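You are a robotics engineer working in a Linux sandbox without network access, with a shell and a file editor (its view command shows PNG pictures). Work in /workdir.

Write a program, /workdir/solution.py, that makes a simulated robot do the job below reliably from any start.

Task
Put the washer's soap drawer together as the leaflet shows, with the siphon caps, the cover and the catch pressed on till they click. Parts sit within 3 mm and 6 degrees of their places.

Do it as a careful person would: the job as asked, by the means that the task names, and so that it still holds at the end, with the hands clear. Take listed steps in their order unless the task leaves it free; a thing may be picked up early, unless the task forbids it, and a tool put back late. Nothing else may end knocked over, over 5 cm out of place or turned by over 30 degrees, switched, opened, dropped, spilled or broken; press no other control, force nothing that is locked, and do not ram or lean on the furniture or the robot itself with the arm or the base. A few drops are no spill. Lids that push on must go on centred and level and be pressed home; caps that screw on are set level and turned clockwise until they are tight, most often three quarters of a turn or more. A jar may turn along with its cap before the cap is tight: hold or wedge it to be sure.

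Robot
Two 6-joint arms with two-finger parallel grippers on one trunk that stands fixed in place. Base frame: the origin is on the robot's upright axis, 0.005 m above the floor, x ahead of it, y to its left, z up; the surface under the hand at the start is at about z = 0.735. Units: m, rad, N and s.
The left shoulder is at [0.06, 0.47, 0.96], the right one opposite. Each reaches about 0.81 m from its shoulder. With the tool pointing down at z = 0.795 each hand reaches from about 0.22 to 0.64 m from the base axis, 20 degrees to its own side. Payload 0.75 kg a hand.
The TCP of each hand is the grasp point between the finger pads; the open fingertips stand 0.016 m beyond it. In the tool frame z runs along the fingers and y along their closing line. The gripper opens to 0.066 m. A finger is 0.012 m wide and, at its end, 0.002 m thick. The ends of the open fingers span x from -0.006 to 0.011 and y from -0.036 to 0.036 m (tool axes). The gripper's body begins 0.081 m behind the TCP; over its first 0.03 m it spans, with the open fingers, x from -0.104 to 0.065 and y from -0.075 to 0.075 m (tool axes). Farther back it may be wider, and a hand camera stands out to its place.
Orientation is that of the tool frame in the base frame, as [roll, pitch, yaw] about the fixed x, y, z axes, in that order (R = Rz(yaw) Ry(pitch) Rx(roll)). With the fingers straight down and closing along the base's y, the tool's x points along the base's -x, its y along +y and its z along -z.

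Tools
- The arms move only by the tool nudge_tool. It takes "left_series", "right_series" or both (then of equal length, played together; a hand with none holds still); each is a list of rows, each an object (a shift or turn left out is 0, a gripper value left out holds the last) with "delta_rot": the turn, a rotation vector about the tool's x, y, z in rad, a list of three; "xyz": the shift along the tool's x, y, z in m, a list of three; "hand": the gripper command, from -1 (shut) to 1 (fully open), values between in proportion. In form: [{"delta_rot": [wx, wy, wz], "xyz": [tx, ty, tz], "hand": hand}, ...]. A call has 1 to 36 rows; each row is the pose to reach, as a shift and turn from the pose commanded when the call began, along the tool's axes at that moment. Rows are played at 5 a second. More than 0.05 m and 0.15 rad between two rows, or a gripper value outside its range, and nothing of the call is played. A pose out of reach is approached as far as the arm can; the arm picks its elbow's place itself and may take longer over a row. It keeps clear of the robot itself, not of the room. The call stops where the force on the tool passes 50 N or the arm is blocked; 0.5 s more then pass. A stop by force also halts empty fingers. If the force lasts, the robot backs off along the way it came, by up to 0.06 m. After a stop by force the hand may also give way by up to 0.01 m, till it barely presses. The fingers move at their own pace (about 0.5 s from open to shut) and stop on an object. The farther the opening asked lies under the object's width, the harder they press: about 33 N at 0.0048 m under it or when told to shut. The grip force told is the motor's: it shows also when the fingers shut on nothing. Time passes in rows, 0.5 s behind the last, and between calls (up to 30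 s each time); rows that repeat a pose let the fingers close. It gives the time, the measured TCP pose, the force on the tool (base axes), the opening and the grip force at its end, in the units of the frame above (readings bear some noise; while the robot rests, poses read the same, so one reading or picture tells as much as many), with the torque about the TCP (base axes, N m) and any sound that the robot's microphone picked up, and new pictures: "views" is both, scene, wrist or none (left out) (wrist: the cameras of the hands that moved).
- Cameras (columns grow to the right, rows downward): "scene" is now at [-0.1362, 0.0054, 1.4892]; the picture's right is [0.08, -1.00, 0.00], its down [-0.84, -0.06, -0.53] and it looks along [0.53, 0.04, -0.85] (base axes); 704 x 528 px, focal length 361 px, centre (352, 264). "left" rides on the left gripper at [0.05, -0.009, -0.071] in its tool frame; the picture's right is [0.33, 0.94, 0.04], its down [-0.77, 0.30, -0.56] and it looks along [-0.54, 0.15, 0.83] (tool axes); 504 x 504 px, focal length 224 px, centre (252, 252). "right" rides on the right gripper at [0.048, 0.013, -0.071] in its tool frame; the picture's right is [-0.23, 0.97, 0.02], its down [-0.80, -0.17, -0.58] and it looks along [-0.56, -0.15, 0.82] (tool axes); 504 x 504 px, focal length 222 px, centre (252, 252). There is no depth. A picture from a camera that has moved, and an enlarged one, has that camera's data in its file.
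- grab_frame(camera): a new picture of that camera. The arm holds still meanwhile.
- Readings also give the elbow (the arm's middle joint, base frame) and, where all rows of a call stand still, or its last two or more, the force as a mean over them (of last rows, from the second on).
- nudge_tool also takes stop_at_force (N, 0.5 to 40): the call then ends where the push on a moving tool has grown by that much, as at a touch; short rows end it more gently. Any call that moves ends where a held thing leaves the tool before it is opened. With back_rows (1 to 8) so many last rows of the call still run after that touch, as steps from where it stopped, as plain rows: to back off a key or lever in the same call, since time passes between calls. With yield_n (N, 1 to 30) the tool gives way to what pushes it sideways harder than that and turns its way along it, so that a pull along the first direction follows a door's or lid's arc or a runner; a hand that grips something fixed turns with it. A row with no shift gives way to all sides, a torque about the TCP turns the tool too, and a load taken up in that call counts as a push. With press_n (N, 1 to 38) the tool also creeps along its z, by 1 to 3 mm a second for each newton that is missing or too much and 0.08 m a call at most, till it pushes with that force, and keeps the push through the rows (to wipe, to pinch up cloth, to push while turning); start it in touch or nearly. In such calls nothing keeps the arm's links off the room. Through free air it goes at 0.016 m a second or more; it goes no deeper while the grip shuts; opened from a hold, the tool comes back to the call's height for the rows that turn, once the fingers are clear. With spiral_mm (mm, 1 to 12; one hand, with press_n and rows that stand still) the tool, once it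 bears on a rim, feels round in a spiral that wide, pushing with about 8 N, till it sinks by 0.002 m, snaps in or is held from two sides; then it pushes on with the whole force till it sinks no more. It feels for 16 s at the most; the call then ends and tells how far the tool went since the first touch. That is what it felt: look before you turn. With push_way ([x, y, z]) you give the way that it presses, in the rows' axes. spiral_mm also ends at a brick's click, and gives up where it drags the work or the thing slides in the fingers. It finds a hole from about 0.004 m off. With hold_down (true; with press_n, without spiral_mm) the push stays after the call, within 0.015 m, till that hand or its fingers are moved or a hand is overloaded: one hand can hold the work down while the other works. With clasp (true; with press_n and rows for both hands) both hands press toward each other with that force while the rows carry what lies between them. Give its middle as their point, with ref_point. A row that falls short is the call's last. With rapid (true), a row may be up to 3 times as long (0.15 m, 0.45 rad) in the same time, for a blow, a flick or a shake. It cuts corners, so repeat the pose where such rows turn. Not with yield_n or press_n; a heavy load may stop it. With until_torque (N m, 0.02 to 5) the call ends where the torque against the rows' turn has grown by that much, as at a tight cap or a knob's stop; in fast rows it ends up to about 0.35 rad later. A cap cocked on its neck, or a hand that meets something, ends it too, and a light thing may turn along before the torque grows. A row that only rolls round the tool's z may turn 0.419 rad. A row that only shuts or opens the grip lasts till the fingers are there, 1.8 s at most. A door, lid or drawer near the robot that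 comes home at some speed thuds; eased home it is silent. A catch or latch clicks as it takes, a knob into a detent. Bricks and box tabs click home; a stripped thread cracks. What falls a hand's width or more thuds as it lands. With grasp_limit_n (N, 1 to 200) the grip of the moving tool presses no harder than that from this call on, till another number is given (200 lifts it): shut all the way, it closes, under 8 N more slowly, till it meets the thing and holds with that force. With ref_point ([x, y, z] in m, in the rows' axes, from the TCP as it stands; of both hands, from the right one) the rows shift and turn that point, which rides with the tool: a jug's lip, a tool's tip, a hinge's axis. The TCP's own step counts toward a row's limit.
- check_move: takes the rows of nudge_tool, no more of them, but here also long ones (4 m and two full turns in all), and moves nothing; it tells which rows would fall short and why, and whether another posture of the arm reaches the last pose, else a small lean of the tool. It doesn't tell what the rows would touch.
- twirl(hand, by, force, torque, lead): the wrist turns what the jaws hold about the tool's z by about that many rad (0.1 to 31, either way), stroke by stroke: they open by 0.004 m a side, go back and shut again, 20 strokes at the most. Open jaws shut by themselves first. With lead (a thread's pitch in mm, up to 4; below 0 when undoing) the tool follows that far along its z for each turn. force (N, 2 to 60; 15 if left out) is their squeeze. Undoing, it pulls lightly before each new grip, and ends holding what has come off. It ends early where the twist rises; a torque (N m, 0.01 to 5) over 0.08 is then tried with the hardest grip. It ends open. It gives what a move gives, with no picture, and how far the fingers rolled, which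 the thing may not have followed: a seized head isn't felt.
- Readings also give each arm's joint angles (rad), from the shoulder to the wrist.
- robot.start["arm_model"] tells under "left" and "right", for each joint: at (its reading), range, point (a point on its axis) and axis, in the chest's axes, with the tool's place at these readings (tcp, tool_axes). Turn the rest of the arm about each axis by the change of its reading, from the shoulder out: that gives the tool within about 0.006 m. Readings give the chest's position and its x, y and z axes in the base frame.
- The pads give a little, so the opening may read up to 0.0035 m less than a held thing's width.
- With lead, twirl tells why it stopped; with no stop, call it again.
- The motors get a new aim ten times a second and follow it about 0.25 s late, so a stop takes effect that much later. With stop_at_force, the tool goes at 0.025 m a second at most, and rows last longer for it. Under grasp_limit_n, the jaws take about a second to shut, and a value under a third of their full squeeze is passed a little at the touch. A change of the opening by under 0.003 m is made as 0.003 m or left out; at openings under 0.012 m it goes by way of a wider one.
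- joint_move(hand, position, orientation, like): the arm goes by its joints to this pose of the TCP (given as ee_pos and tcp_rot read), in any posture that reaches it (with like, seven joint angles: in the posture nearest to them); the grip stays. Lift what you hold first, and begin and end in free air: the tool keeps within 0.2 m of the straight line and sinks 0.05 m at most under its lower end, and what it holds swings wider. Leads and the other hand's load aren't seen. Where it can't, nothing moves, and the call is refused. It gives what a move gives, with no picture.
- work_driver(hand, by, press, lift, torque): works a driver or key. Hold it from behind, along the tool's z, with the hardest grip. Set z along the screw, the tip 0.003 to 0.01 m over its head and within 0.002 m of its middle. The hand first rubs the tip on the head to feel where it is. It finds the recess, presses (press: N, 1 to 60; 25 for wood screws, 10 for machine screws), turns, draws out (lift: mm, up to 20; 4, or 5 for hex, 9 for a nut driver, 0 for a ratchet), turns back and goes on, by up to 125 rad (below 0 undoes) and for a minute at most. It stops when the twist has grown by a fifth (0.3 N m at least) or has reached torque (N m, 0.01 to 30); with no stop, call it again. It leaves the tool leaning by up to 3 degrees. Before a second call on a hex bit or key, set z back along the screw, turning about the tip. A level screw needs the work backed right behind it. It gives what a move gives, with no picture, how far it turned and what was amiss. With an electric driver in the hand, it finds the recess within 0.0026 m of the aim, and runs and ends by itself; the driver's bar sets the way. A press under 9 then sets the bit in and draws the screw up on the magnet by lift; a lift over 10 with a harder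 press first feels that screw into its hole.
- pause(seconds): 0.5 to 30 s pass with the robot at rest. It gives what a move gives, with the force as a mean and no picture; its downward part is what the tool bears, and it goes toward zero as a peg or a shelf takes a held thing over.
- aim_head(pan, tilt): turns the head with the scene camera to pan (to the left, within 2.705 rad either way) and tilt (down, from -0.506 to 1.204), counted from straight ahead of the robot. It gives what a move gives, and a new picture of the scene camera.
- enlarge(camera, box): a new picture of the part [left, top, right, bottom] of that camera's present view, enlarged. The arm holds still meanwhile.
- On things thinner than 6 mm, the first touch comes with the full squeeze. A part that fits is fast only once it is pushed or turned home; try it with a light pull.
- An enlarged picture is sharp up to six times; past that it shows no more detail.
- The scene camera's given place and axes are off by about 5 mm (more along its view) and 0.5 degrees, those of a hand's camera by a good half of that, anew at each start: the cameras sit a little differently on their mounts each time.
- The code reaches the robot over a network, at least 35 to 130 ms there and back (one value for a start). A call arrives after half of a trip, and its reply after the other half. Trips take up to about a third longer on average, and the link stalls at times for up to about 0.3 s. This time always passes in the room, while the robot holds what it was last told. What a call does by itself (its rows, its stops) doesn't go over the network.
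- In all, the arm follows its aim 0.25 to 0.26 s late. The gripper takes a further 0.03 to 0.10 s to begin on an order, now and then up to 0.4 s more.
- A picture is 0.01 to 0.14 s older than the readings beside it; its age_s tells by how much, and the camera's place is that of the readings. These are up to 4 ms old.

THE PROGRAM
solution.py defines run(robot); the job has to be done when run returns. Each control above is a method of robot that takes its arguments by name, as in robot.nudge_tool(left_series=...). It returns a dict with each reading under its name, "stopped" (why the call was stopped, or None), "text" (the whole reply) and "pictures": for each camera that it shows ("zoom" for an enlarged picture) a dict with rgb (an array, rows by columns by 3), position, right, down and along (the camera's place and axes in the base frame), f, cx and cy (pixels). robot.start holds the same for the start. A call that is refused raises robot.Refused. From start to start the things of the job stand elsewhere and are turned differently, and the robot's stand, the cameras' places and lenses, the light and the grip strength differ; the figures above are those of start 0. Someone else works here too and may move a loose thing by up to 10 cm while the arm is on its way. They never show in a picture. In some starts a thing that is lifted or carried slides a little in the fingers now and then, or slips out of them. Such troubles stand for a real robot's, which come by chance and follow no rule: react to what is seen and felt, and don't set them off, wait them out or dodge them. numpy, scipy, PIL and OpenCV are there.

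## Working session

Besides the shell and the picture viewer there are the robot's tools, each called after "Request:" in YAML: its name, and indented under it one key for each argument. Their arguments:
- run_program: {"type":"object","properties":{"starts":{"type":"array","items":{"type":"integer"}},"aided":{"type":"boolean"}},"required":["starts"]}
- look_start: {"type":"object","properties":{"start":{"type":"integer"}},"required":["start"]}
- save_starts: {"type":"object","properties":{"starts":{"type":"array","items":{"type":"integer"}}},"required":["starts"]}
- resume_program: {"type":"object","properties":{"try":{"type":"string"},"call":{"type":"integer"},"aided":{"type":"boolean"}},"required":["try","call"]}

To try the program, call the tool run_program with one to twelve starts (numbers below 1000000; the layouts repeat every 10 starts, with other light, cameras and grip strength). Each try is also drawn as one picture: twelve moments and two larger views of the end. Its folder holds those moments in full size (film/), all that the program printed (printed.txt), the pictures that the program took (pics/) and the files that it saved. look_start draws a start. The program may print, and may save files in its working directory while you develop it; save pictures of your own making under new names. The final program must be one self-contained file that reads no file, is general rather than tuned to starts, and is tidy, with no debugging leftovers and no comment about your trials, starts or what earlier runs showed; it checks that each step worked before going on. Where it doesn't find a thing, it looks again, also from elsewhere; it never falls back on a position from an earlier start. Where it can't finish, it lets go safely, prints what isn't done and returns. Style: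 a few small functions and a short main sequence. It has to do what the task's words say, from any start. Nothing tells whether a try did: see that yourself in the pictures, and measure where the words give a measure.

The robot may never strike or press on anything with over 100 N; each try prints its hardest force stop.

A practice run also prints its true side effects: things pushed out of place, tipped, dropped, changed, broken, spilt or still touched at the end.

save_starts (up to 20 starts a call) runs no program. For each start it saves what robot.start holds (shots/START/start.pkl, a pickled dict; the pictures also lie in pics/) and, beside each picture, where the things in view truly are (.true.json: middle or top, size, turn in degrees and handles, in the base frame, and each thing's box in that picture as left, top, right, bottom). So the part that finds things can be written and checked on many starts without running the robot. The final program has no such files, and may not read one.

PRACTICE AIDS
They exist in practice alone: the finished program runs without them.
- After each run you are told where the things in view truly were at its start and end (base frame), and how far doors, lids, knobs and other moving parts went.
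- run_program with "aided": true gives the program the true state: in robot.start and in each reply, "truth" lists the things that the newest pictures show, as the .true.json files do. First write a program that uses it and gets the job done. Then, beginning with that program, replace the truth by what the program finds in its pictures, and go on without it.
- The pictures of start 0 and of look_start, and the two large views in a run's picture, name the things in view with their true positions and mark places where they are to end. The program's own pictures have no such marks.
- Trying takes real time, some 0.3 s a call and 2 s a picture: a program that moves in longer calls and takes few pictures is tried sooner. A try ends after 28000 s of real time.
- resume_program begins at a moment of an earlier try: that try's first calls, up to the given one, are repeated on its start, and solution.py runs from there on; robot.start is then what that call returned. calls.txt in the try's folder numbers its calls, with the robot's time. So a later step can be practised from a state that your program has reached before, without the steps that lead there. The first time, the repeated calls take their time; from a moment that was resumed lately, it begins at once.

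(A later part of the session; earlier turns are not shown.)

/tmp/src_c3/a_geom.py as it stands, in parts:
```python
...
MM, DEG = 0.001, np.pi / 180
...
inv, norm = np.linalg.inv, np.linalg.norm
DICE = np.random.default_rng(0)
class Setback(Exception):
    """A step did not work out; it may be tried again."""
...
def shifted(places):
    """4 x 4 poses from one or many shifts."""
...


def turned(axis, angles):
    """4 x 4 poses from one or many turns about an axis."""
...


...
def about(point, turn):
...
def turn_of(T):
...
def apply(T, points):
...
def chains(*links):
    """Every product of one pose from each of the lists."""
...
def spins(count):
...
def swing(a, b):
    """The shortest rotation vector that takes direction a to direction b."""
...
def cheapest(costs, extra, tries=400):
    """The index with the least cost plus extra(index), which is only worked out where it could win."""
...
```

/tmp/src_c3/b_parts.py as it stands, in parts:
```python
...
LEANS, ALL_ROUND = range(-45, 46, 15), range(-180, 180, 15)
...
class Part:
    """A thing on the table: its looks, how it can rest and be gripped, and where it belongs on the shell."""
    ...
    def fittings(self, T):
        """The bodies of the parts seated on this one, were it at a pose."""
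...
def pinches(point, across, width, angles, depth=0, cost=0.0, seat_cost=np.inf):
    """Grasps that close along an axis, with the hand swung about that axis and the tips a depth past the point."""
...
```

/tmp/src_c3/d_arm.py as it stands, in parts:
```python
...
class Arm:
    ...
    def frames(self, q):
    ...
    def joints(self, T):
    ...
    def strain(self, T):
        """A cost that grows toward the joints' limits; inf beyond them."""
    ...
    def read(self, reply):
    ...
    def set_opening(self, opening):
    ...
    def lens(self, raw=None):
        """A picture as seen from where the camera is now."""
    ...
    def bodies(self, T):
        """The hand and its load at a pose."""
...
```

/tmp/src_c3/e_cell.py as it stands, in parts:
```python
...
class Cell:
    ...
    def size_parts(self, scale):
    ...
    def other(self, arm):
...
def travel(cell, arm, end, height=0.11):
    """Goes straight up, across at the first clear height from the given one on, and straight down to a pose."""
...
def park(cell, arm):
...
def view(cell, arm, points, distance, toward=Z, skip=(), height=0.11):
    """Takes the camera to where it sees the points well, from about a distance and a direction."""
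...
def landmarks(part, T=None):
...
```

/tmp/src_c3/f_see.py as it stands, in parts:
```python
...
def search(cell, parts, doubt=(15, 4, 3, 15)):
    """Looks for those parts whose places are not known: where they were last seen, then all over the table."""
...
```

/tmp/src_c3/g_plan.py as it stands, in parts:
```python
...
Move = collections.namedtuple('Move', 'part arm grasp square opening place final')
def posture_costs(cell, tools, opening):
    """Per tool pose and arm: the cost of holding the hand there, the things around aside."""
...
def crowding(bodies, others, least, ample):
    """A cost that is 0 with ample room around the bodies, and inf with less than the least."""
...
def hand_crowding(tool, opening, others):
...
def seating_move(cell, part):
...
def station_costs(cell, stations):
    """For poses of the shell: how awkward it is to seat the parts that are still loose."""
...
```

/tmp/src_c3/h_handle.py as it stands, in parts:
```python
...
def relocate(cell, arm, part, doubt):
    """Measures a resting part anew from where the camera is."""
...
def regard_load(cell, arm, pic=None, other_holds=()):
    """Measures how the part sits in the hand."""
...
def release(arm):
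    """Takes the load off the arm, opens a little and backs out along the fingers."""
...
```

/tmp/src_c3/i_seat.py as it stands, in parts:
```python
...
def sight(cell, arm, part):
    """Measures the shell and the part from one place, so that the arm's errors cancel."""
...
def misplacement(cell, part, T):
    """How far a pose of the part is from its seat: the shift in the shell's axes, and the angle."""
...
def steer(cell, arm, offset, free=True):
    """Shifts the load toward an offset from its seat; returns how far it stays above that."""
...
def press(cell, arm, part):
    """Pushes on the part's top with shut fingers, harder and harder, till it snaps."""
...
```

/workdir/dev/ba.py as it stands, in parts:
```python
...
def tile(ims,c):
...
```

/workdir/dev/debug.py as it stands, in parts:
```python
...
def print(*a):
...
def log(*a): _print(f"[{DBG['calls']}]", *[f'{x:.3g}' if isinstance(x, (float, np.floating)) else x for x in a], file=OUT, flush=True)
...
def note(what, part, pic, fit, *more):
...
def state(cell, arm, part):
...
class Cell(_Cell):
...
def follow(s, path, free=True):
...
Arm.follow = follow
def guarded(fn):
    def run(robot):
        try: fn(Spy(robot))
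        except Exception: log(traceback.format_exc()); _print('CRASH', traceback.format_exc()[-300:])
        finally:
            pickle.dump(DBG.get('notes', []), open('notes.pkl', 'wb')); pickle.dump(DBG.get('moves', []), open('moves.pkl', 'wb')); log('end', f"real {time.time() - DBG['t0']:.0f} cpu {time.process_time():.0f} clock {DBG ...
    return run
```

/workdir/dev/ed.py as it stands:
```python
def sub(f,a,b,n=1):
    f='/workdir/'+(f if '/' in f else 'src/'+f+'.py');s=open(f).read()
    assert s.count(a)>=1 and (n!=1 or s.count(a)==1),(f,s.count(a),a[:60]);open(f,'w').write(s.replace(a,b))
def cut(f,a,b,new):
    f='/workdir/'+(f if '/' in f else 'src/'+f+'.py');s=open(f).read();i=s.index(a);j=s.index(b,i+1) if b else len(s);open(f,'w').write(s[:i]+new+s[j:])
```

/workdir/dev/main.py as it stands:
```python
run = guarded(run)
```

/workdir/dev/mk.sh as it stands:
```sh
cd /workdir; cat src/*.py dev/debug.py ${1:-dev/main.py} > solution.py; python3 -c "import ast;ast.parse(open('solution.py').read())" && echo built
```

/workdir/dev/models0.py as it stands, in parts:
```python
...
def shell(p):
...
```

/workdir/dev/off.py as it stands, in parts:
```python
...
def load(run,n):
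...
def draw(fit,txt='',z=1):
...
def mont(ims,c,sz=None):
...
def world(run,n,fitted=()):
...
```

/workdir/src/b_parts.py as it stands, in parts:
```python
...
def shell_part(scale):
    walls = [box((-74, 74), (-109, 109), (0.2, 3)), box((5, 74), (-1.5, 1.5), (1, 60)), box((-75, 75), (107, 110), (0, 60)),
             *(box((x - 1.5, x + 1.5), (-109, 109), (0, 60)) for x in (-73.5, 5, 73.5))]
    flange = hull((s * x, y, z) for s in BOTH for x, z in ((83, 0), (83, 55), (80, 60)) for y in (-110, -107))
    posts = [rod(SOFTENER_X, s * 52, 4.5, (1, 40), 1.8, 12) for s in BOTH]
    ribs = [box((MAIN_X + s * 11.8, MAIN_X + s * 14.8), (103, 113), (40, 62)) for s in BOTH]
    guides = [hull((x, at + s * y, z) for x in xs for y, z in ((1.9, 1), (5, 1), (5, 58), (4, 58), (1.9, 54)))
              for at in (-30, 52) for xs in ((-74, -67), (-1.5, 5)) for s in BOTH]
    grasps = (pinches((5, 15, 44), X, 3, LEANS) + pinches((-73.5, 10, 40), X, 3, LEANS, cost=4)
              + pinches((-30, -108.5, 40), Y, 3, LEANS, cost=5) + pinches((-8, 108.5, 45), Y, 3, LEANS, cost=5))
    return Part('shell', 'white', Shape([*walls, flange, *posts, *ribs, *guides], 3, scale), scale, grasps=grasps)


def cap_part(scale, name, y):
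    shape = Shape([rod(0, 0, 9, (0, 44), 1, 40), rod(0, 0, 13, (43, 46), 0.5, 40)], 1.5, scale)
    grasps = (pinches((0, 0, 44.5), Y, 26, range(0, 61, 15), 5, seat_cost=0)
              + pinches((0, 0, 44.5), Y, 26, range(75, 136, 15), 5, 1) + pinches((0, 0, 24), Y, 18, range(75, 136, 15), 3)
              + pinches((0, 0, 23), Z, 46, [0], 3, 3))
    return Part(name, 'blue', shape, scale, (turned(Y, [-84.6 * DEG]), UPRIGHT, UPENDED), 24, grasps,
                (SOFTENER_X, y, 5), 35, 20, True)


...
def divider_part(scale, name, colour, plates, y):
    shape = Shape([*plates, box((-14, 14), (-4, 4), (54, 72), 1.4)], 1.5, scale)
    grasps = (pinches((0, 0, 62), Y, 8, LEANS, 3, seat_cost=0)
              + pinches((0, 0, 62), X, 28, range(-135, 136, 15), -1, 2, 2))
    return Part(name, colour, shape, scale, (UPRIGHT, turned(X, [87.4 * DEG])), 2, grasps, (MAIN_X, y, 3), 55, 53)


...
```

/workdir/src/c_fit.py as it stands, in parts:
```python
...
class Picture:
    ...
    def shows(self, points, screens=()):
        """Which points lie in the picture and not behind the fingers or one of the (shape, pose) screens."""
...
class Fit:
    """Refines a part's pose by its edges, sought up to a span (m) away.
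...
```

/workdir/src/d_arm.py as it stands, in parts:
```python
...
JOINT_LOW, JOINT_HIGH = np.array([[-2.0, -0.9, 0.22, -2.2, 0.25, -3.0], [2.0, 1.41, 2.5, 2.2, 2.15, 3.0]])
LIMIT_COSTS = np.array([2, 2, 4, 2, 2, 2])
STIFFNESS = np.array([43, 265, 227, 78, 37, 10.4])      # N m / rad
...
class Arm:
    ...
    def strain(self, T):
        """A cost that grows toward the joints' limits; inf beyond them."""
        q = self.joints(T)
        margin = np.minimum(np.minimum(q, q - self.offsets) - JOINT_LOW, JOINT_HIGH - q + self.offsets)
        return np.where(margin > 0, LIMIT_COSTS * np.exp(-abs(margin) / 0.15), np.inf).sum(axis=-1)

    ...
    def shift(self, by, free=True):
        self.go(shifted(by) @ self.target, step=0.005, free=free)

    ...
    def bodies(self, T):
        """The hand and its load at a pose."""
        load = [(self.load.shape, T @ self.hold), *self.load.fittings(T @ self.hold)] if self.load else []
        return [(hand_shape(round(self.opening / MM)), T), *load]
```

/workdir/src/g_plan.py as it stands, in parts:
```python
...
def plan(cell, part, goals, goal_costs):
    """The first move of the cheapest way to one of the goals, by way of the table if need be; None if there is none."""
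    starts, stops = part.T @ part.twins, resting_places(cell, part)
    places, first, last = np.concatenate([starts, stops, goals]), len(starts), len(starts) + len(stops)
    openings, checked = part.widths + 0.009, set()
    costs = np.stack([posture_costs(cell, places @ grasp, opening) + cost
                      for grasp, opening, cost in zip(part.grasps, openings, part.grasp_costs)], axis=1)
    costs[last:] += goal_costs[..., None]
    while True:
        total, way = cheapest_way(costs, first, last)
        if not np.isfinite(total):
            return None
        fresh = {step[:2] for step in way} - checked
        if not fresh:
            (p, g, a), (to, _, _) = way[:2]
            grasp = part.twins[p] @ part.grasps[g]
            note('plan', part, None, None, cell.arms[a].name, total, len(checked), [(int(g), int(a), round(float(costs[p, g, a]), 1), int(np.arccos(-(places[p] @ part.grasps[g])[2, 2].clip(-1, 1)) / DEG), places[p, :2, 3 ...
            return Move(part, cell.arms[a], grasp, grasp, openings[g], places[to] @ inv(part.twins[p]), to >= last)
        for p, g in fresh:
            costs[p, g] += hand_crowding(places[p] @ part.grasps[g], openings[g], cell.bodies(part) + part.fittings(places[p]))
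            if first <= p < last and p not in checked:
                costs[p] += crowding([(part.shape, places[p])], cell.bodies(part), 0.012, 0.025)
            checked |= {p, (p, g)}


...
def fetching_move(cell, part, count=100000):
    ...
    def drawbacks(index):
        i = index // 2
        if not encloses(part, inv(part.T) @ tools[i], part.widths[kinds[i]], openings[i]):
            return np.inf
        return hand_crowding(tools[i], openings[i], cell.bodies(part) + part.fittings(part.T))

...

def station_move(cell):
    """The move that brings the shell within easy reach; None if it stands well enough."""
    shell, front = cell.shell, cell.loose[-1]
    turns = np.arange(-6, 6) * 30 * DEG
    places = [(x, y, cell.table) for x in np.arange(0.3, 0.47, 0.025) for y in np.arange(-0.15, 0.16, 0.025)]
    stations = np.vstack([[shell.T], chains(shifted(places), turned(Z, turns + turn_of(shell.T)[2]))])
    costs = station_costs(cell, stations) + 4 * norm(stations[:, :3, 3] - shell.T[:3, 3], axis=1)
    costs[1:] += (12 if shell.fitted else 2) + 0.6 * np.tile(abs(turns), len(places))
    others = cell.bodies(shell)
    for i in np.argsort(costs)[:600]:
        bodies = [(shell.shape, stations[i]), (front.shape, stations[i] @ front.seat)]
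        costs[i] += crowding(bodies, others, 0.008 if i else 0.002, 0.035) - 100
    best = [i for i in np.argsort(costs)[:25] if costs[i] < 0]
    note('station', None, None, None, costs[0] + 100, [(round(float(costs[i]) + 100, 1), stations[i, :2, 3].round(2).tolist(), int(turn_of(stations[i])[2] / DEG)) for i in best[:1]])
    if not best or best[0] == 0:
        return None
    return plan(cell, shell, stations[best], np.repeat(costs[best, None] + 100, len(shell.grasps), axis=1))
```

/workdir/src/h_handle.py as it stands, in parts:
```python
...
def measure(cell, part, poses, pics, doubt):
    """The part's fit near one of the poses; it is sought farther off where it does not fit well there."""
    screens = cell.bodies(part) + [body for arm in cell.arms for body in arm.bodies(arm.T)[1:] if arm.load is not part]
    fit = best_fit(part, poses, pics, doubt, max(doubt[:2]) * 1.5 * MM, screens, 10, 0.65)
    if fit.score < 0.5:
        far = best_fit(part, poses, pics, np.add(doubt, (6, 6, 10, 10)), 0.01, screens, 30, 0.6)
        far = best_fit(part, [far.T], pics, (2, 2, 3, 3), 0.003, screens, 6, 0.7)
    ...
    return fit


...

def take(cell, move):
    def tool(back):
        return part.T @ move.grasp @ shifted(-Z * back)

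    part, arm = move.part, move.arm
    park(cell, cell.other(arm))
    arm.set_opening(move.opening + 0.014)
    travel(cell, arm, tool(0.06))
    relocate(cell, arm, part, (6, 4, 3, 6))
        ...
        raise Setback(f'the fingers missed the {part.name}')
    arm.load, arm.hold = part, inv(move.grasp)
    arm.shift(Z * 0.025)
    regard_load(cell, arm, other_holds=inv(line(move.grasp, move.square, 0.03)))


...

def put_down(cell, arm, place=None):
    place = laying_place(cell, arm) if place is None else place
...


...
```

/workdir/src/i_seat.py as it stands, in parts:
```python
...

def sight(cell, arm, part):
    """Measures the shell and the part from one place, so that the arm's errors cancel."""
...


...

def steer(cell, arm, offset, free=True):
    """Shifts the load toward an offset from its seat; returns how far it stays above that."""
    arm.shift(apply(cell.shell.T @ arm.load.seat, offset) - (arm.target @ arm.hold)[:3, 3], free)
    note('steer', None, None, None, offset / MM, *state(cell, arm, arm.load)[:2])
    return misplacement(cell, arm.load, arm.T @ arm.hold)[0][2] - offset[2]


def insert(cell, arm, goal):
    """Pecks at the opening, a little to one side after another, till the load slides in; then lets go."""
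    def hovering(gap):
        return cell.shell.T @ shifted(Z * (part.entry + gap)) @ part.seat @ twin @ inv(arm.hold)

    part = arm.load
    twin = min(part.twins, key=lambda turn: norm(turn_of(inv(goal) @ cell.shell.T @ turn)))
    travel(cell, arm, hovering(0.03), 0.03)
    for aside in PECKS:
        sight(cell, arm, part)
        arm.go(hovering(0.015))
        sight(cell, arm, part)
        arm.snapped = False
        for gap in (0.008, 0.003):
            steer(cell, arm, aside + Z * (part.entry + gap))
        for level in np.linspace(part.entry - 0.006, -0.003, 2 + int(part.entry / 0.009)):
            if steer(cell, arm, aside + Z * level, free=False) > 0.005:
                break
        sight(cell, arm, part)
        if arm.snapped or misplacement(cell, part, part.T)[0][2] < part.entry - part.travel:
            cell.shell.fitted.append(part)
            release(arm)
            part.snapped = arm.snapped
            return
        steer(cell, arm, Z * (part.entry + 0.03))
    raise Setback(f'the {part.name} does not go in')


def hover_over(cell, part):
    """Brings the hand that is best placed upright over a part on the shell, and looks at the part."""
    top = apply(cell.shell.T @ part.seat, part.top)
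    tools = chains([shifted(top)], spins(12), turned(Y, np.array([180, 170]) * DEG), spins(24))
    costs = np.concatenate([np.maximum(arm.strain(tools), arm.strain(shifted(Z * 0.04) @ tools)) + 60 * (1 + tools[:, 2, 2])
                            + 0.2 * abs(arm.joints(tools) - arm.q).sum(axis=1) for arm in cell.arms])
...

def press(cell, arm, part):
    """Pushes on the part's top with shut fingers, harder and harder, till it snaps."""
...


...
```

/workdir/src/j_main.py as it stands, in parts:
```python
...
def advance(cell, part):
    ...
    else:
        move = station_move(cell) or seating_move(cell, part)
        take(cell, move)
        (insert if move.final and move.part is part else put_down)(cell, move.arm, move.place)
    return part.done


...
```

```bash
cd /workdir && cat > /tmp/t.py <<'E'
exec(open('/workdir/dev/off.py').read())
ims=[]
cell,P,d,pics=world('022_start3',87); part=P[d['part']]; S=cell.shell.T
for ang in (0,2,4,6,8):
    T=about(apply(d['T'],[0,0,.065]),S[:3,1]*ang*DEG)@d['T']
    f=Fit(part,T,pics,(2,2,3,3),.003)
    D=inv(S@part.seat)@f.T; print(ang,f.score,D[:3,3]/MM,swing(Z,D[:3,2])/DEG)
    if ang in (0,6): ims.append(draw(f,z=2.4)[0][60:1120,380:840])
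for n in (81,82):
    cell,P,d,pics=world('022_start3',n); f=Fit(part,d['T'],pics,(.01,)*4,.001); print(d['T'][2,:3]/DEG); ims.append(draw(f,z=2.4)[0][60:1120,380:840])
mont(ims,4)
E
python3 /tmp/t.py
```

```text
0 0.6225349019477806 [ 2.15 -0.03 71.63] [ 0.19 -1.11  0.  ]
2 0.6458052993835299 [ 1.58 -0.03 71.75] [ 0.2  -0.77  0.  ]
4 0.6290459360379718 [ 0.55 -0.1  71.99] [ 0.14 -0.17  0.  ]
6 0.6467782899287031 [-5.32 -0.22 73.52] [ 0.05  3.13 -0.  ]
8 0.5065705139641233 [-8.11 -0.3  74.19] [-0.03  5.15  0.  ]
[ 0.17 -0.1  57.3 ]
[ 0.45 -0.11 57.29]
```

View /tmp/s.png

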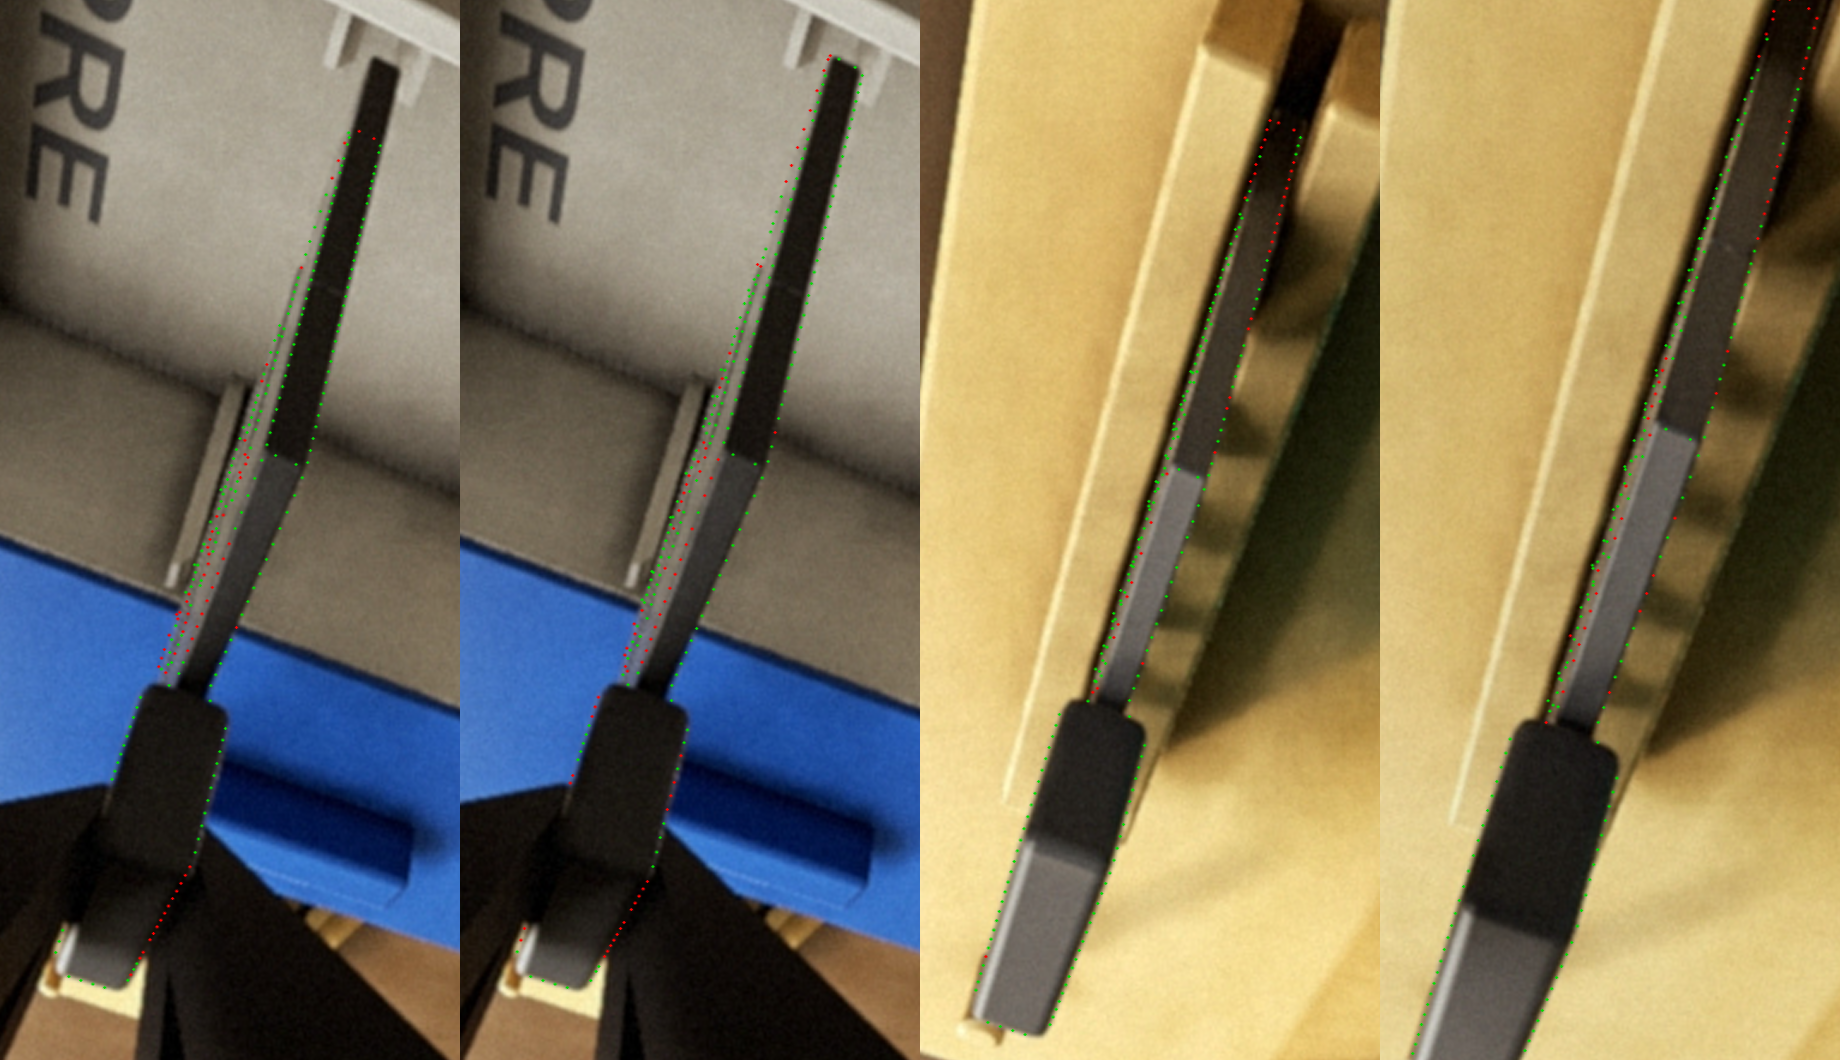

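```bash
cd /workdir && cp /tmp/src_c3/c_fit.py src/ && python3 - <<'E'
import sys; sys.path.insert(0,'/workdir/dev')
from ed import *
# parts
cut('b_parts',"    grasps = (pinches((5, 15, 44)","    return Part('shell'",'''    grasps = (pinches((5, 15, 44), X, 3, LEANS) + pinches((-73.5, 10, 40), X, 3, LEANS, cost=2)
              + pinches((5, 80, 44), X, 3, LEANS, cost=1) + pinches((5, -70, 44), X, 3, LEANS, cost=1)
              + pinches((-30, -108.5, 40), Y, 3, LEANS, cost=2) + pinches((-8, 108.5, 45), Y, 3, LEANS, cost=2))
''')
cut('b_parts',"    grasps = (pinches((0, 0, 44.5), Y, 26, range(0, 61","    return Part(name, 'blue'",'''    by_head = pinches((0, 0, 44.5), Y, 26, range(0, 61, 15), 5, seat_cost=0)[1::2]  # so that the camera sees the stem
    grasps = (by_head + pinches((0, 0, 44.5), Y, 26, range(15, 136, 15), 5, 1)
              + pinches((0, 0, 24), Y, 18, range(75, 136, 15), 3) + pinches((0, 0, 23), Z, 46, [0], 3, 3))
''')
cut('b_parts',"    grasps = (pinches((0, 0, 62), Y, 8","    return Part(name, colour",'''    grasps = (pinches((0, 0, 63), X, 28, LEANS, 3, seat_cost=0) + pinches((0, 0, 62), Y, 8, LEANS, 3, seat_cost=8)
              + pinches((0, 0, 62), X, 28, range(-135, 136, 15), -1, 2, 2))
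''')
# arm
sub('d_arm',"LIMIT_COSTS = np.array([2, 2, 4, 2, 2, 2])","LIMIT_COSTS, LIMIT_SPANS = np.array([[2, 2, 4, 2, 2, 2], [0.15, 0.15, 0.3, 0.15, 0.15, 0.15]])")
sub('d_arm',"np.exp(-abs(margin) / 0.15)","np.exp(-abs(margin) / LIMIT_SPANS)")
sub('d_arm',"step=0.005, free=free)","step=0.01 if norm(by) < 0.01 else 0.005, free=free)")
sub('d_arm',"[(self.load.shape, T @ self.hold), *self.load.fittings(T @ self.hold)] if","[(self.load.shape, T @ self.hold)] if")
# plan
sub('g_plan',"openings[g], cell.bodies(part) + part.fittings(places[p]))","openings[g], cell.bodies(part))")
sub('g_plan',"openings[i], cell.bodies(part) + part.fittings(part.T))","openings[i], cell.bodies(part))")
cut('g_plan',"def station_move(cell):",None,'''def sliding_way(start, end):
    """Level poses on a straight way along the table, with most of the turn toward its end."""
    shift, turn = (start - end)[:3, 3] * [1, 1, 0], turn_of(inv(end) @ start)[2]
    t = np.linspace(0, 1, 4 + int(max(norm(shift) / 0.006, abs(turn) / 0.035)))
    return shifted(np.outer((1 - t) ** 2, shift)) @ end @ turned(Z, turn * (1 - t ** 2))


def station_move(cell):
    """The move that slides the shell to within easy reach; None if it stands well enough."""
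    def drawbacks(i):
        cost = crowding([(shell.shape, stations[i]), (front.shape, stations[i] @ front.seat)], others, 0.002, 0.035)
        if i == 0 or np.isinf(cost):
            return cost
        way, move = sliding_way(shell.T, stations[i]), move_to(i)
        return (cost + crowding([(shell.shape, T) for T in way[3::3]], others, 0.004, 0.025)
                + 0.2 * move.arm.strain(way @ move.grasp).max() + hand_crowding(way[-1] @ move.grasp, opening, others))

    def move_to(i):
        g, a = np.unravel_index(hands[i].argmin(), hands[i].shape)
        return Move(shell, cell.arms[a], shell.grasps[g], shell.grasps[g], opening, stations[i], True)

    shell, front, others, opening = cell.shell, cell.loose[-1], cell.bodies(cell.shell), 0.012
    turns = np.arange(-5, 6) * 30 * DEG
    places = [(x, y, cell.table) for x in np.arange(0.3, 0.47, 0.025) for y in np.arange(-0.15, 0.16, 0.025)]
    stations = np.vstack([[shell.T], chains(shifted(places), turned(Z, turns + turn_of(shell.T)[2]))])
    hands = np.stack([posture_costs(cell, stations @ grasp, opening) + cost
                      for grasp, cost in zip(shell.grasps, shell.grasp_costs)], axis=1)
    hands += hands[0] + [[hand_crowding(T, opening, others + shell.fittings(shell.T))] for T in shell.T @ shell.grasps]
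    costs = station_costs(cell, stations) + 4 * norm(stations[:, :3, 3] - shell.T[:3, 3], axis=1)
    costs[1:] += (12 if shell.fitted else 2) + 0.6 * np.tile(abs(turns), len(places)) + 0.3 * hands[1:].min(axis=(1, 2))
    best, _ = cheapest(costs, drawbacks, 600)
    note('station', None, None, None, costs[0], _, *([stations[best, :2, 3], turn_of(stations[best])[2] / DEG, move_to(best).arm.name, hands[best].argmin() // 2] if best else []))
    return move_to(best) if best else None


''')
# handle
sub('h_handle',"np.add(doubt, (6, 6, 10, 10))","np.add(doubt, (6, 0, 0, 6) if part is cell.shell else (6, 6, 10, 10))")
sub('h_handle',"def take(cell, move):\n","def grip(cell, move):\n")
sub('h_handle',"""    arm.load, arm.hold = part, inv(move.grasp)
    arm.shift(Z * 0.025)
""","""

def take(cell, move):
    grip(cell, move)
    arm = move.arm
    arm.load, arm.hold = move.part, inv(move.grasp)
    arm.shift(Z * 0.025)
""")
sub('h_handle',"def put_down(","""def slide(cell, move):
    \"\"\"Drags the shell along the table with its weight eased, since a stretched arm cannot lift it.\"\"\"
    grip(cell, move)
    shell, arm = move.part, move.arm
    hold = inv(arm.T) @ shell.T
    way = [*shifted(Z * 0.01) @ sliding_way(shell.T, move.place), shifted(-Z * 0.002) @ move.place]
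    arm.follow(way @ inv(hold), free=False)
    shell.T = arm.T @ hold
    note('slid', None, None, None, (shell.T - move.place)[:3, 3] / MM, arm.force)
    release(arm)
    relocate(cell, arm, shell, (6, 4, 3, 4))


def put_down(""")
# seat
cut('i_seat',"PECKS =","def sight","\n")
sub('i_seat',"parts\n\n\n","parts\n\n")
cut('i_seat',"def steer(","def press(",'''def steer(cell, arm, offset, free=True):
    """Shifts the load toward an offset from its seat; returns the offset that it gets to."""
    arm.shift(apply(cell.shell.T @ arm.load.seat, offset) - (arm.target @ arm.hold)[:3, 3], free)
    note('steer', None, None, None, offset / MM, *state(cell, arm, arm.load)[:2])
    return misplacement(cell, arm.load, arm.T @ arm.hold)[0]


def feel_in(cell, arm):
    """Lowers the load with a light push, rubbing it about wherever it sticks; tells whether it has gone in."""
    part, aside, rubs = arm.load, np.zeros(3), 0
    soft = (inv(cell.shell.T) @ arm.frames(arm.q)[0])[:3, 1]  # the way in which the arm yields most
    for gap in (0.008, 0.003):
        offset = steer(cell, arm, Z * (part.entry + gap))
    while not arm.snapped and offset[2] > part.entry - part.travel:
        height = offset[2]
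        offset = steer(cell, arm, aside * [1, 1, 0] + Z * (height - 0.005), free=False)
        if offset[2] < height - 1.5 * MM:
            aside *= 0.7
            continue
        sight(cell, arm, part)
        offset, angle = misplacement(cell, part, part.T)
        push = np.sign(DICE.normal(0, 0.5 * MM, 3) - offset) * [1, 1, 0]
        aside += 0.7 * MM * push + 1.5 * MM * soft * (soft @ push)
        rubs += 1
        if rubs > 12 or angle > 4 * DEG:
            break
    regard_load(cell, arm)
    return arm.snapped or misplacement(cell, part, part.T)[0][2] < part.entry - part.travel + MM


def insert(cell, arm, goal):
    """Brings the load over its seat, lets it in and lets go."""
    def hovering(gap):
        return cell.shell.T @ shifted(Z * (part.entry + gap)) @ part.seat @ twin @ inv(arm.hold)

    part, arm.snapped = arm.load, False
    twin = min(part.twins, key=lambda turn: norm(turn_of(inv(goal) @ cell.shell.T @ turn)))
    travel(cell, arm, hovering(0.03), 0.03)
    for _ in range(4):
        sight(cell, arm, part)
        arm.go(hovering(0.015))
        sight(cell, arm, part)
        if feel_in(cell, arm):
            cell.shell.fitted.append(part)
            release(arm)
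            part.snapped = arm.snapped
            return
        steer(cell, arm, Z * (part.entry + 0.03))
    raise Setback(f'the {part.name} does not go in')


def hover_over(cell, part):
    """Brings the hand that is best placed upright over a part on the shell, with the shell in its view."""
    def drawbacks(index):
        a, i = divmod(index, len(tools))
        lenses[a].T = shifted(Z * 0.04) @ tools[i] @ cell.arms[a].mount
        return hand_crowding(tools[i], 0, cell.bodies(part)) + 2 * (1 - lenses[a].shows(landmarks(cell.shell)).mean())

    top, lenses = apply(cell.shell.T @ part.seat, part.top), [arm.lens() for arm in cell.arms]
    tools = chains([shifted(top)], spins(12), turned(Y, np.array([180, 170, 160]) * DEG), spins(24))
    costs = np.concatenate([np.maximum(arm.strain(tools), arm.strain(shifted(Z * 0.04) @ tools)) + 60 * (1 + tools[:, 2, 2])
                            + 0.2 * abs(arm.joints(tools) - arm.q).sum(axis=1) for arm in cell.arms])
    best, _ = cheapest(costs, drawbacks)
    if best is None:
        raise Setback(f'no hand gets on top of the {part.name}')
    arm = cell.arms[best // len(tools)]
    park(cell, cell.other(arm))
    arm.set_opening(0.04)
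    travel(cell, arm, shifted(Z * 0.04) @ tools[best % len(tools)], 0.05)
    return arm


''')
cut('j_main',"    else:\n        move = station_move","    return part.done",'''    elif move := station_move(cell):
        slide(cell, move)
    else:
        move = seating_move(cell, part)
        take(cell, move)
        (insert if move.final else put_down)(cell, move.arm, move.place)
''')
# debug: resume
sub('dev/debug.py',"def guarded(fn):",'''_advance = advance
def advance(cell, part):
    if not any(a.load for a in cell.arms):
        DBG.setdefault('states', {})[DBG['calls']] = pickle.dumps(dict(scale=cell.shell.shape.high[0] / .083, table=cell.table, fitted=[p.name for p in cell.shell.fitted],
            parts={p.name: {k: getattr(p, k) for k in ('T', 'last_seen', 'snapped', 'done')} for p in cell.things}, arms=[{k: getattr(a, k) for k in ('offsets', 'mount', 'lead', 'aim', 'goal', 'grip')} for a in cell.arms]))
        pickle.dump(DBG['states'], open('states.pkl', 'wb')); log('STEP', part.name)
    return _advance(cell, part)
def restore(cell, run, call):
    s = pickle.loads(pickle.load(open(f'/workdir/runs/{run}/states.pkl', 'rb'))[call]); cell.size_parts(s['scale']); cell.table = s['table']
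    for p in cell.things: p.__dict__.update(s['parts'][p.name])
    cell.shell.fitted = [p for p in cell.loose if p.name in s['fitted']]
    for a, d in zip(cell.arms, s['arms']): a.__dict__.update(d)
    return True
def resumed(run_name, call, fn=None):
    def go(robot):
        global prepare, advance
        DBG['calls'] = call; robot.start['pictures'] = {n: robot.grab_frame(camera=n)['pictures'][n] for n in ('left', 'right')}
        prepare = lambda cell: restore(cell, run_name, call); adv = advance; advance = lambda cell, part: part.done or adv(cell, part)
        if fn: cell = Cell(robot); prepare(cell); return fn(cell)
        _run(robot)
    return guarded(go)
_run = run
def guarded(fn):''')
E
cat dev/plantest.py
```

```text
exec(open('/workdir/dev/off.py').read())
import json,time,re
NAMES = {'soap drawer shell':'shell','softener cover':'cover','liquid gate':'gate','powder comb':'comb','drawer front':'front','drawer catch':'catch','slotted board':'board'}
def layout(s):
    th=[]
    for f in glob.glob(f'/workdir/shots/{s}/pics/*.true.json')+glob.glob(f'/workdir/shots/{(s+10)%20}/pics/*.true.json'):
        d=json.load(open(f))
        for x in (d if isinstance(d,list) else d['things']):
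            same=[t for t in th if t['name']==x['name']]
            if not same or (x['name']=='siphon cap' and len(same)<2 and norm(np.subtract(same[0]['centre'],x['centre']))>.03): th.append(x)
    return th
rng=np.random.default_rng(int(sys.argv[2])); move_by=float(sys.argv[1])
LOG=[]
def note(w,p,a,b,*m): LOG.append((w,m))
for s in range(10):
    th=layout(s); cell=Cell(FakeRobot(s)); P={p.name:p for p in cell.things}; caps=['rear cap','front cap']
    for x in sorted(th,key=lambda x:x['name']!='slotted board'):
        n=NAMES.get(x['name']) or (caps.pop(0) if x['name']=='siphon cap' else None)
        if not n: continue
        p=P[n]; c=np.array(x['centre']); yaw=x['yaw']*DEG if n not in('rear cap','front cap','catch') else rng.uniform(0,6.28)
        p.T=shifted([*c[:2],cell.ground(p,c) if n!='shell' else cell.table])@turned(Z,yaw)@p.rests[0]
    t=time.time(); m=station_move(cell); out=[f'{s}: st {time.time()-t:.0f}s']
    if m: cell.shell.T=m.place; out.append('F' if m.final else 'stop')
    for p in cell.loose:
        if p.T is None: out.append(p.name+' ?'); continue
        for _ in range(50 if move_by else 0):
            T=shifted(unit(np.r_[rng.normal(size=2),0])*move_by)@p.T; T[2,3]+=cell.table-p.shape.foot(T)
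            if clearance([(p.shape,T)],cell.bodies(p),.01)>.005 and min(norm((T[:3,3]-a.shoulder)[:2]) for a in cell.arms)<.75: p.T=T; break
        t=time.time(); k=''; d=min(norm((p.middle-a.shoulder)[:2]) for a in cell.arms)
        try:
            for _ in range(6):
                m=seating_move(cell,p); k+=f'{LOG[-1][0][0]}{LOG[-1][1][1]:.0f} '
                if m.final: break
                if m.place is None:
                    m.arm.load,m.arm.hold=p,inv(m.grasp); m.arm.opening=m.opening-.01; m.arm.reading=m.arm.joints(p.T@m.grasp)
                    try: p.T=laying_place(cell,m.arm)
                    finally: m.arm.load=None
                else: p.T=m.place
        except Setback as e: k+=f'FAIL({e} d={d:.2f} gap={clearance([p.body],cell.bodies(p),.05)/MM:.0f})'
        cell.shell.fitted.append(p); out.append(f'{p.name[:6]} {k}{time.time()-t:.0f}s')
    print(' | '.join(out),flush=True)
```

```bash
cd /workdir && sed -i "s/    if m: cell.shell.T=m.place; out.append('F' if m.final else 'stop')/    while m: out.append(' '.join(f'{x:.1f}' if isinstance(x,float) else str(x) for x in LOG[-1][1])); cell.shell.T=m.place; m=station_move(cell)\n    out.append(f'{LOG[-1][1][0]:.1f}')/; s/{k}{time.time()-t:.0f}s')/{k}')/" dev/plantest.py && python3 dev/plantest.py 0 1
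```

```text
0: st 1s | 15.4 8.5 [0.33 0.05] 156.0 left 7 | 3.4 | rear c p8 p3  | front  p6  | cover p0  | comb p2  | gate p1  | catch p17 p3  | front p1 
1: st 1s | 11.8 6.4 [ 0.35 -0.05] 152.0 right 4 | 2.3 | rear c p4  | front  p10 p3  | cover p1  | comb p1  | gate p0  | catch p14 p8 p1  | front p1 
2: st 1s | inf 6.7 [ 0.33 -0.05] 94.0 right 5 | 3.0 | rear c p3  | front  p5  | cover p1  | comb p0  | gate p0  | catch p19 p9 p1  | front f7 p3 
3: st 1s | 11.0 | rear c p7  | front  p5  | cover p2  | comb p5 p0  | gate p6 p1  | catch p9 p1  | front p1 
4: st 2s | 7.7 13.6 [0.38 0.07] 88.0 left 5 | 7.4 7.3 [0.35 0.05] 118.0 left 7 | 3.9 | rear c p12 p3  | front  p9 p4  | cover p0  | comb p1  | gate p1  | catch p15 p7 p0  | front p2 
5: st 1s | 9.7 6.6 [ 0.35 -0.05] 158.0 right 4 | 2.2 | rear c p8 p3  | front  p3  | cover p2  | comb p1  | gate p1  | catch p16 p8 p1  | front p1 
6: st 1s | 13.0 8.2 [ 0.35 -0.03] 119.0 left 2 | 2.9 | rear c p4  | front  p5  | cover p1  | comb p1  | gate p0  | catch p12 p3  | front f8 p2 
7: st 1s | inf 10.4 [ 0.4  -0.03] 99.0 left 3 | 5.3 | rear c p3  | front  f9 p8 p3  | cover p1  | comb p2  | gate p1  | catch p15 p5  | front p8 p3 
8: st 1s | inf 8.8 [ 0.33 -0.03] 155.0 right 73 | 2.0 | rear c p9 p1  | front  p8 p3  | cover p1  | comb p1  | gate p0  | catch p13 p8 p1  | front p1 
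9: st 0s | 7.7 6.4 [ 0.33 -0.08] 91.0 right 5 | 3.4 | rear c p9  | front  p3  | cover p1  | comb p1  | gate p1  | catch ? | front p8 p3 
```

```bash
cd /workdir && sh dev/mk.sh && cat > dev/sum.py <<'E'
import sys,re,glob
for d in sum([sorted(glob.glob(f'/workdir/runs/{a}*')) for a in sys.argv[1:]],[]):
    out=[];cur=None
    for l in open(d+'/out.txt'):
        w=l.split()
        if len(w)<2: continue
        if w[1]=='STEP':
            n=' '.join(w[2:]); out.append([('\n  '+n+' ' if n!=cur else '')+w[0],0,'']); cur=n
        elif w[1]=='calibrated': print(d.split('/')[-1],'scale',re.findall(r'\[([^\]]*)\]',l)[2].split()[0],end=' ')
        elif not out: continue
        elif w[1]=='sight': out[-1][1]+=1
        elif w[1]=='Setback:': out[-1][2]+=' !'+' '.join(w[2:])[:60]
        elif w[1]=='TOLD' and 'heard' in l: out[-1][2]+=' '+re.search(r"heard: ([^']*)",l)[1]
        elif w[1] in('slid','down','fetch'): out[-1][2]+=' '+w[1]
        elif w[1]=='end': out.append(['\n  '+l.strip(),0,''])
    print(*[a+(f's{b}' if b else '')+c for a,b,c in out])
E
```

```text
built
```

Request:
run_program:
  starts: [2,7]
  aided: true

```text
start 2: the program ran to its end; ended at 1775 s after 1523 calls; force stops 0; side effects: none; picture: runs/027_start2/film.png
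truly, at the start (base frame, m): soap drawer shell middle [0.482, -0.026, 0.774], turned 94.0 degrees; liquid gate middle [0.409, -0.236, 0.79], turned 85.0 degrees; powder comb middle [0.469, -0.249, 0.79], turned 89.0 degrees; drawer front middle [0.67, 0.178, 0.785], turned -97.0 degrees; siphon cap middle [0.617, -0.357, 0.752], turned -99.0 degrees; siphon cap middle [0.511, -0.321, 0.761], turned 88.0 degrees; softener cover middle [0.406, 0.126, 0.755], turned 95.0 degrees; drawer catch middle [0.644, -0.123, 0.748], turned -175.0 degrees; slotted board middle [0.455, -0.291, 0.755], turned -93.0 degrees
truly, at the end (base frame, m): soap drawer shell middle [0.361, 0.051, 0.774], turned 101.0 degrees; liquid gate middle [0.315, 0.004, 0.784], turned 101.0 degrees; powder comb middle [0.402, 0.023, 0.784], turned 101.0 degrees; drawer front middle [0.489, 0.082, 0.785], turned 104.0 degrees; siphon cap middle [0.409, 0.104, 0.772], turned -98.0 degrees; softener cover middle [0.355, 0.093, 0.812], turned 101.0 degrees; drawer catch middle [0.255, -0.007, 0.805], turned -79.0 degrees; slotted board middle [0.455, -0.291, 0.755], turned -93.0 degrees
Setback: the views of the shell do not agree.
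Setback: the front does not go in.
Setback: the front is not on its seat.
Not done: front.

start 7: the program ran to its end; ended at 924 s after 489 calls; force stops 6, the hardest at 62 N; side effects: none; picture: runs/027_start7/film.png
truly, at the start (base frame, m): soap drawer shell middle [0.549, -0.011, 0.781], turned 69.0 degrees; liquid gate middle [0.544, -0.208, 0.796], turned 44.0 degrees; powder comb middle [0.58, -0.234, 0.796], turned 33.0 degrees; drawer front middle [0.464, 0.357, 0.791], turned 150.0 degrees; siphon cap middle [0.573, -0.32, 0.766], turned -34.0 degrees; siphon cap middle [0.654, -0.185, 0.76], turned 49.0 degrees; softener cover middle [0.401, 0.153, 0.762], turned 93.0 degrees; drawer catch middle [0.599, 0.19, 0.755], turned 114.0 degrees; slotted board middle [0.536, -0.259, 0.762], turned -136.0 degrees
truly, at the end (base frame, m): soap drawer shell middle [0.376, -0.052, 0.781], turned 68.0 degrees; liquid gate middle [0.538, -0.209, 0.796], turned 43.0 degrees; powder comb middle [0.574, -0.235, 0.796], turned 33.0 degrees; drawer front middle [0.464, 0.357, 0.791], turned 150.0 degrees; siphon cap middle [0.491, -0.376, 0.766], turned 174.0 degrees; siphon cap middle [0.342, 0.006, 0.779], turned -134.0 degrees; softener cover middle [0.401, 0.153, 0.762], turned 93.0 degrees; drawer catch middle [0.599, 0.19, 0.755], turned 114.0 degrees; slotted board middle [0.529, -0.261, 0.762], turned -137.0 degrees
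Setback: the fingers do not get around the rear cap.
Setback: the right arm stopped: stopped in row 4 (right hand): the force on the tool passed its limit at 50 N (the readings are from after the stop); the commanded pose is now the measured one.
Setback: the right arm stopped: stopped in row 3 (right hand): the force on the tool passed its limit at 62 N (the readings are from after the stop); the commanded pose is now the measured one.
Setback: the right arm stopped: stopped in row 3 (right hand): the force on the tool passed its limit at 57 N (the readings are from after the stop); the commanded pose is now the measured one.
Setback: the right arm stopped: stopped in row 2 (right hand): the force on the tool passed its limit at 56 N (the readings are from after the stop); the commanded pose is now the measured one.
Setback: the right arm stopped: stopped in row 4 (right hand): the force on the tool passed its limit at 58 N (the readings are from after the stop); the commanded pose is now the measured one.
Setback: the right arm stopped: stopped in row 3 (right hand): the force on the tool passed its limit at 58 N (the readings are from after the stop); the commanded pose is now the measured one.
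Setback: the fingers do not get around the front cap.
Not done: front cap, cover, comb, gate, catch, front.
```

```bash
cd /workdir && python3 dev/sum.py 027
```

```text
027_start2 scale 1.07 027_start2 scale 1.09 
  rear cap [127] slid [142] down [163]s2 [193]s2 snap 
  front cap [210] down [233]s2 [265]s2 snap 
  cover [279]s2 [307]s2 snap 
  comb [321]s2 [359]s1 
  gate [363]s2 [406]s1 
  catch [410] down [431]s2 [459]s2 snap 
  front [473] fetch down [494]s44 !the front does not go in. down [665]s32 !the front does not go in. down [814]s40 !the front does not go in. down [974]s41 !the front does not go in. down [1154] slid [1171]s26 !the front does not go in. down [1298]s35 !the front does not go in. down [1445]s4 [1490]s2 !the front is not on its seat. [1506]s1 !the front is not on its seat. [1510]s1 !the front is not on its seat. [1514]s1 !the front is not on its seat. [1518]s1 !the front is not on its seat. 
  [1523] end real 1622 cpu 144 clock 1775.4
027_start7 scale 1.05 
  rear cap [143] slid [158] fetch !the fingers do not get around the rear cap. [170] fetch !the fingers do not get around the rear cap. [181] fetch !the fingers do not get around the rear cap. [192] fetch down [213]s5 [255]s2 snap 
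  front cap [273] down [294] !the right arm stopped: stopped in row 4 (right hand): the fo [302] down [323] !the right arm stopped: stopped in row 3 (right hand): the fo [333] down [354] !the right arm stopped: stopped in row 3 (right hand): the fo [364] down [385] !the right arm stopped: stopped in row 2 (right hand): the fo [395] down [416] !the right arm stopped: stopped in row 4 (right hand): the fo [426] down [447] !the right arm stopped: stopped in row 3 (right hand): the fo [457] down [478] !the fingers do not get around the front cap. 
  [489] end real 565 cpu 52 clock 924.0
```

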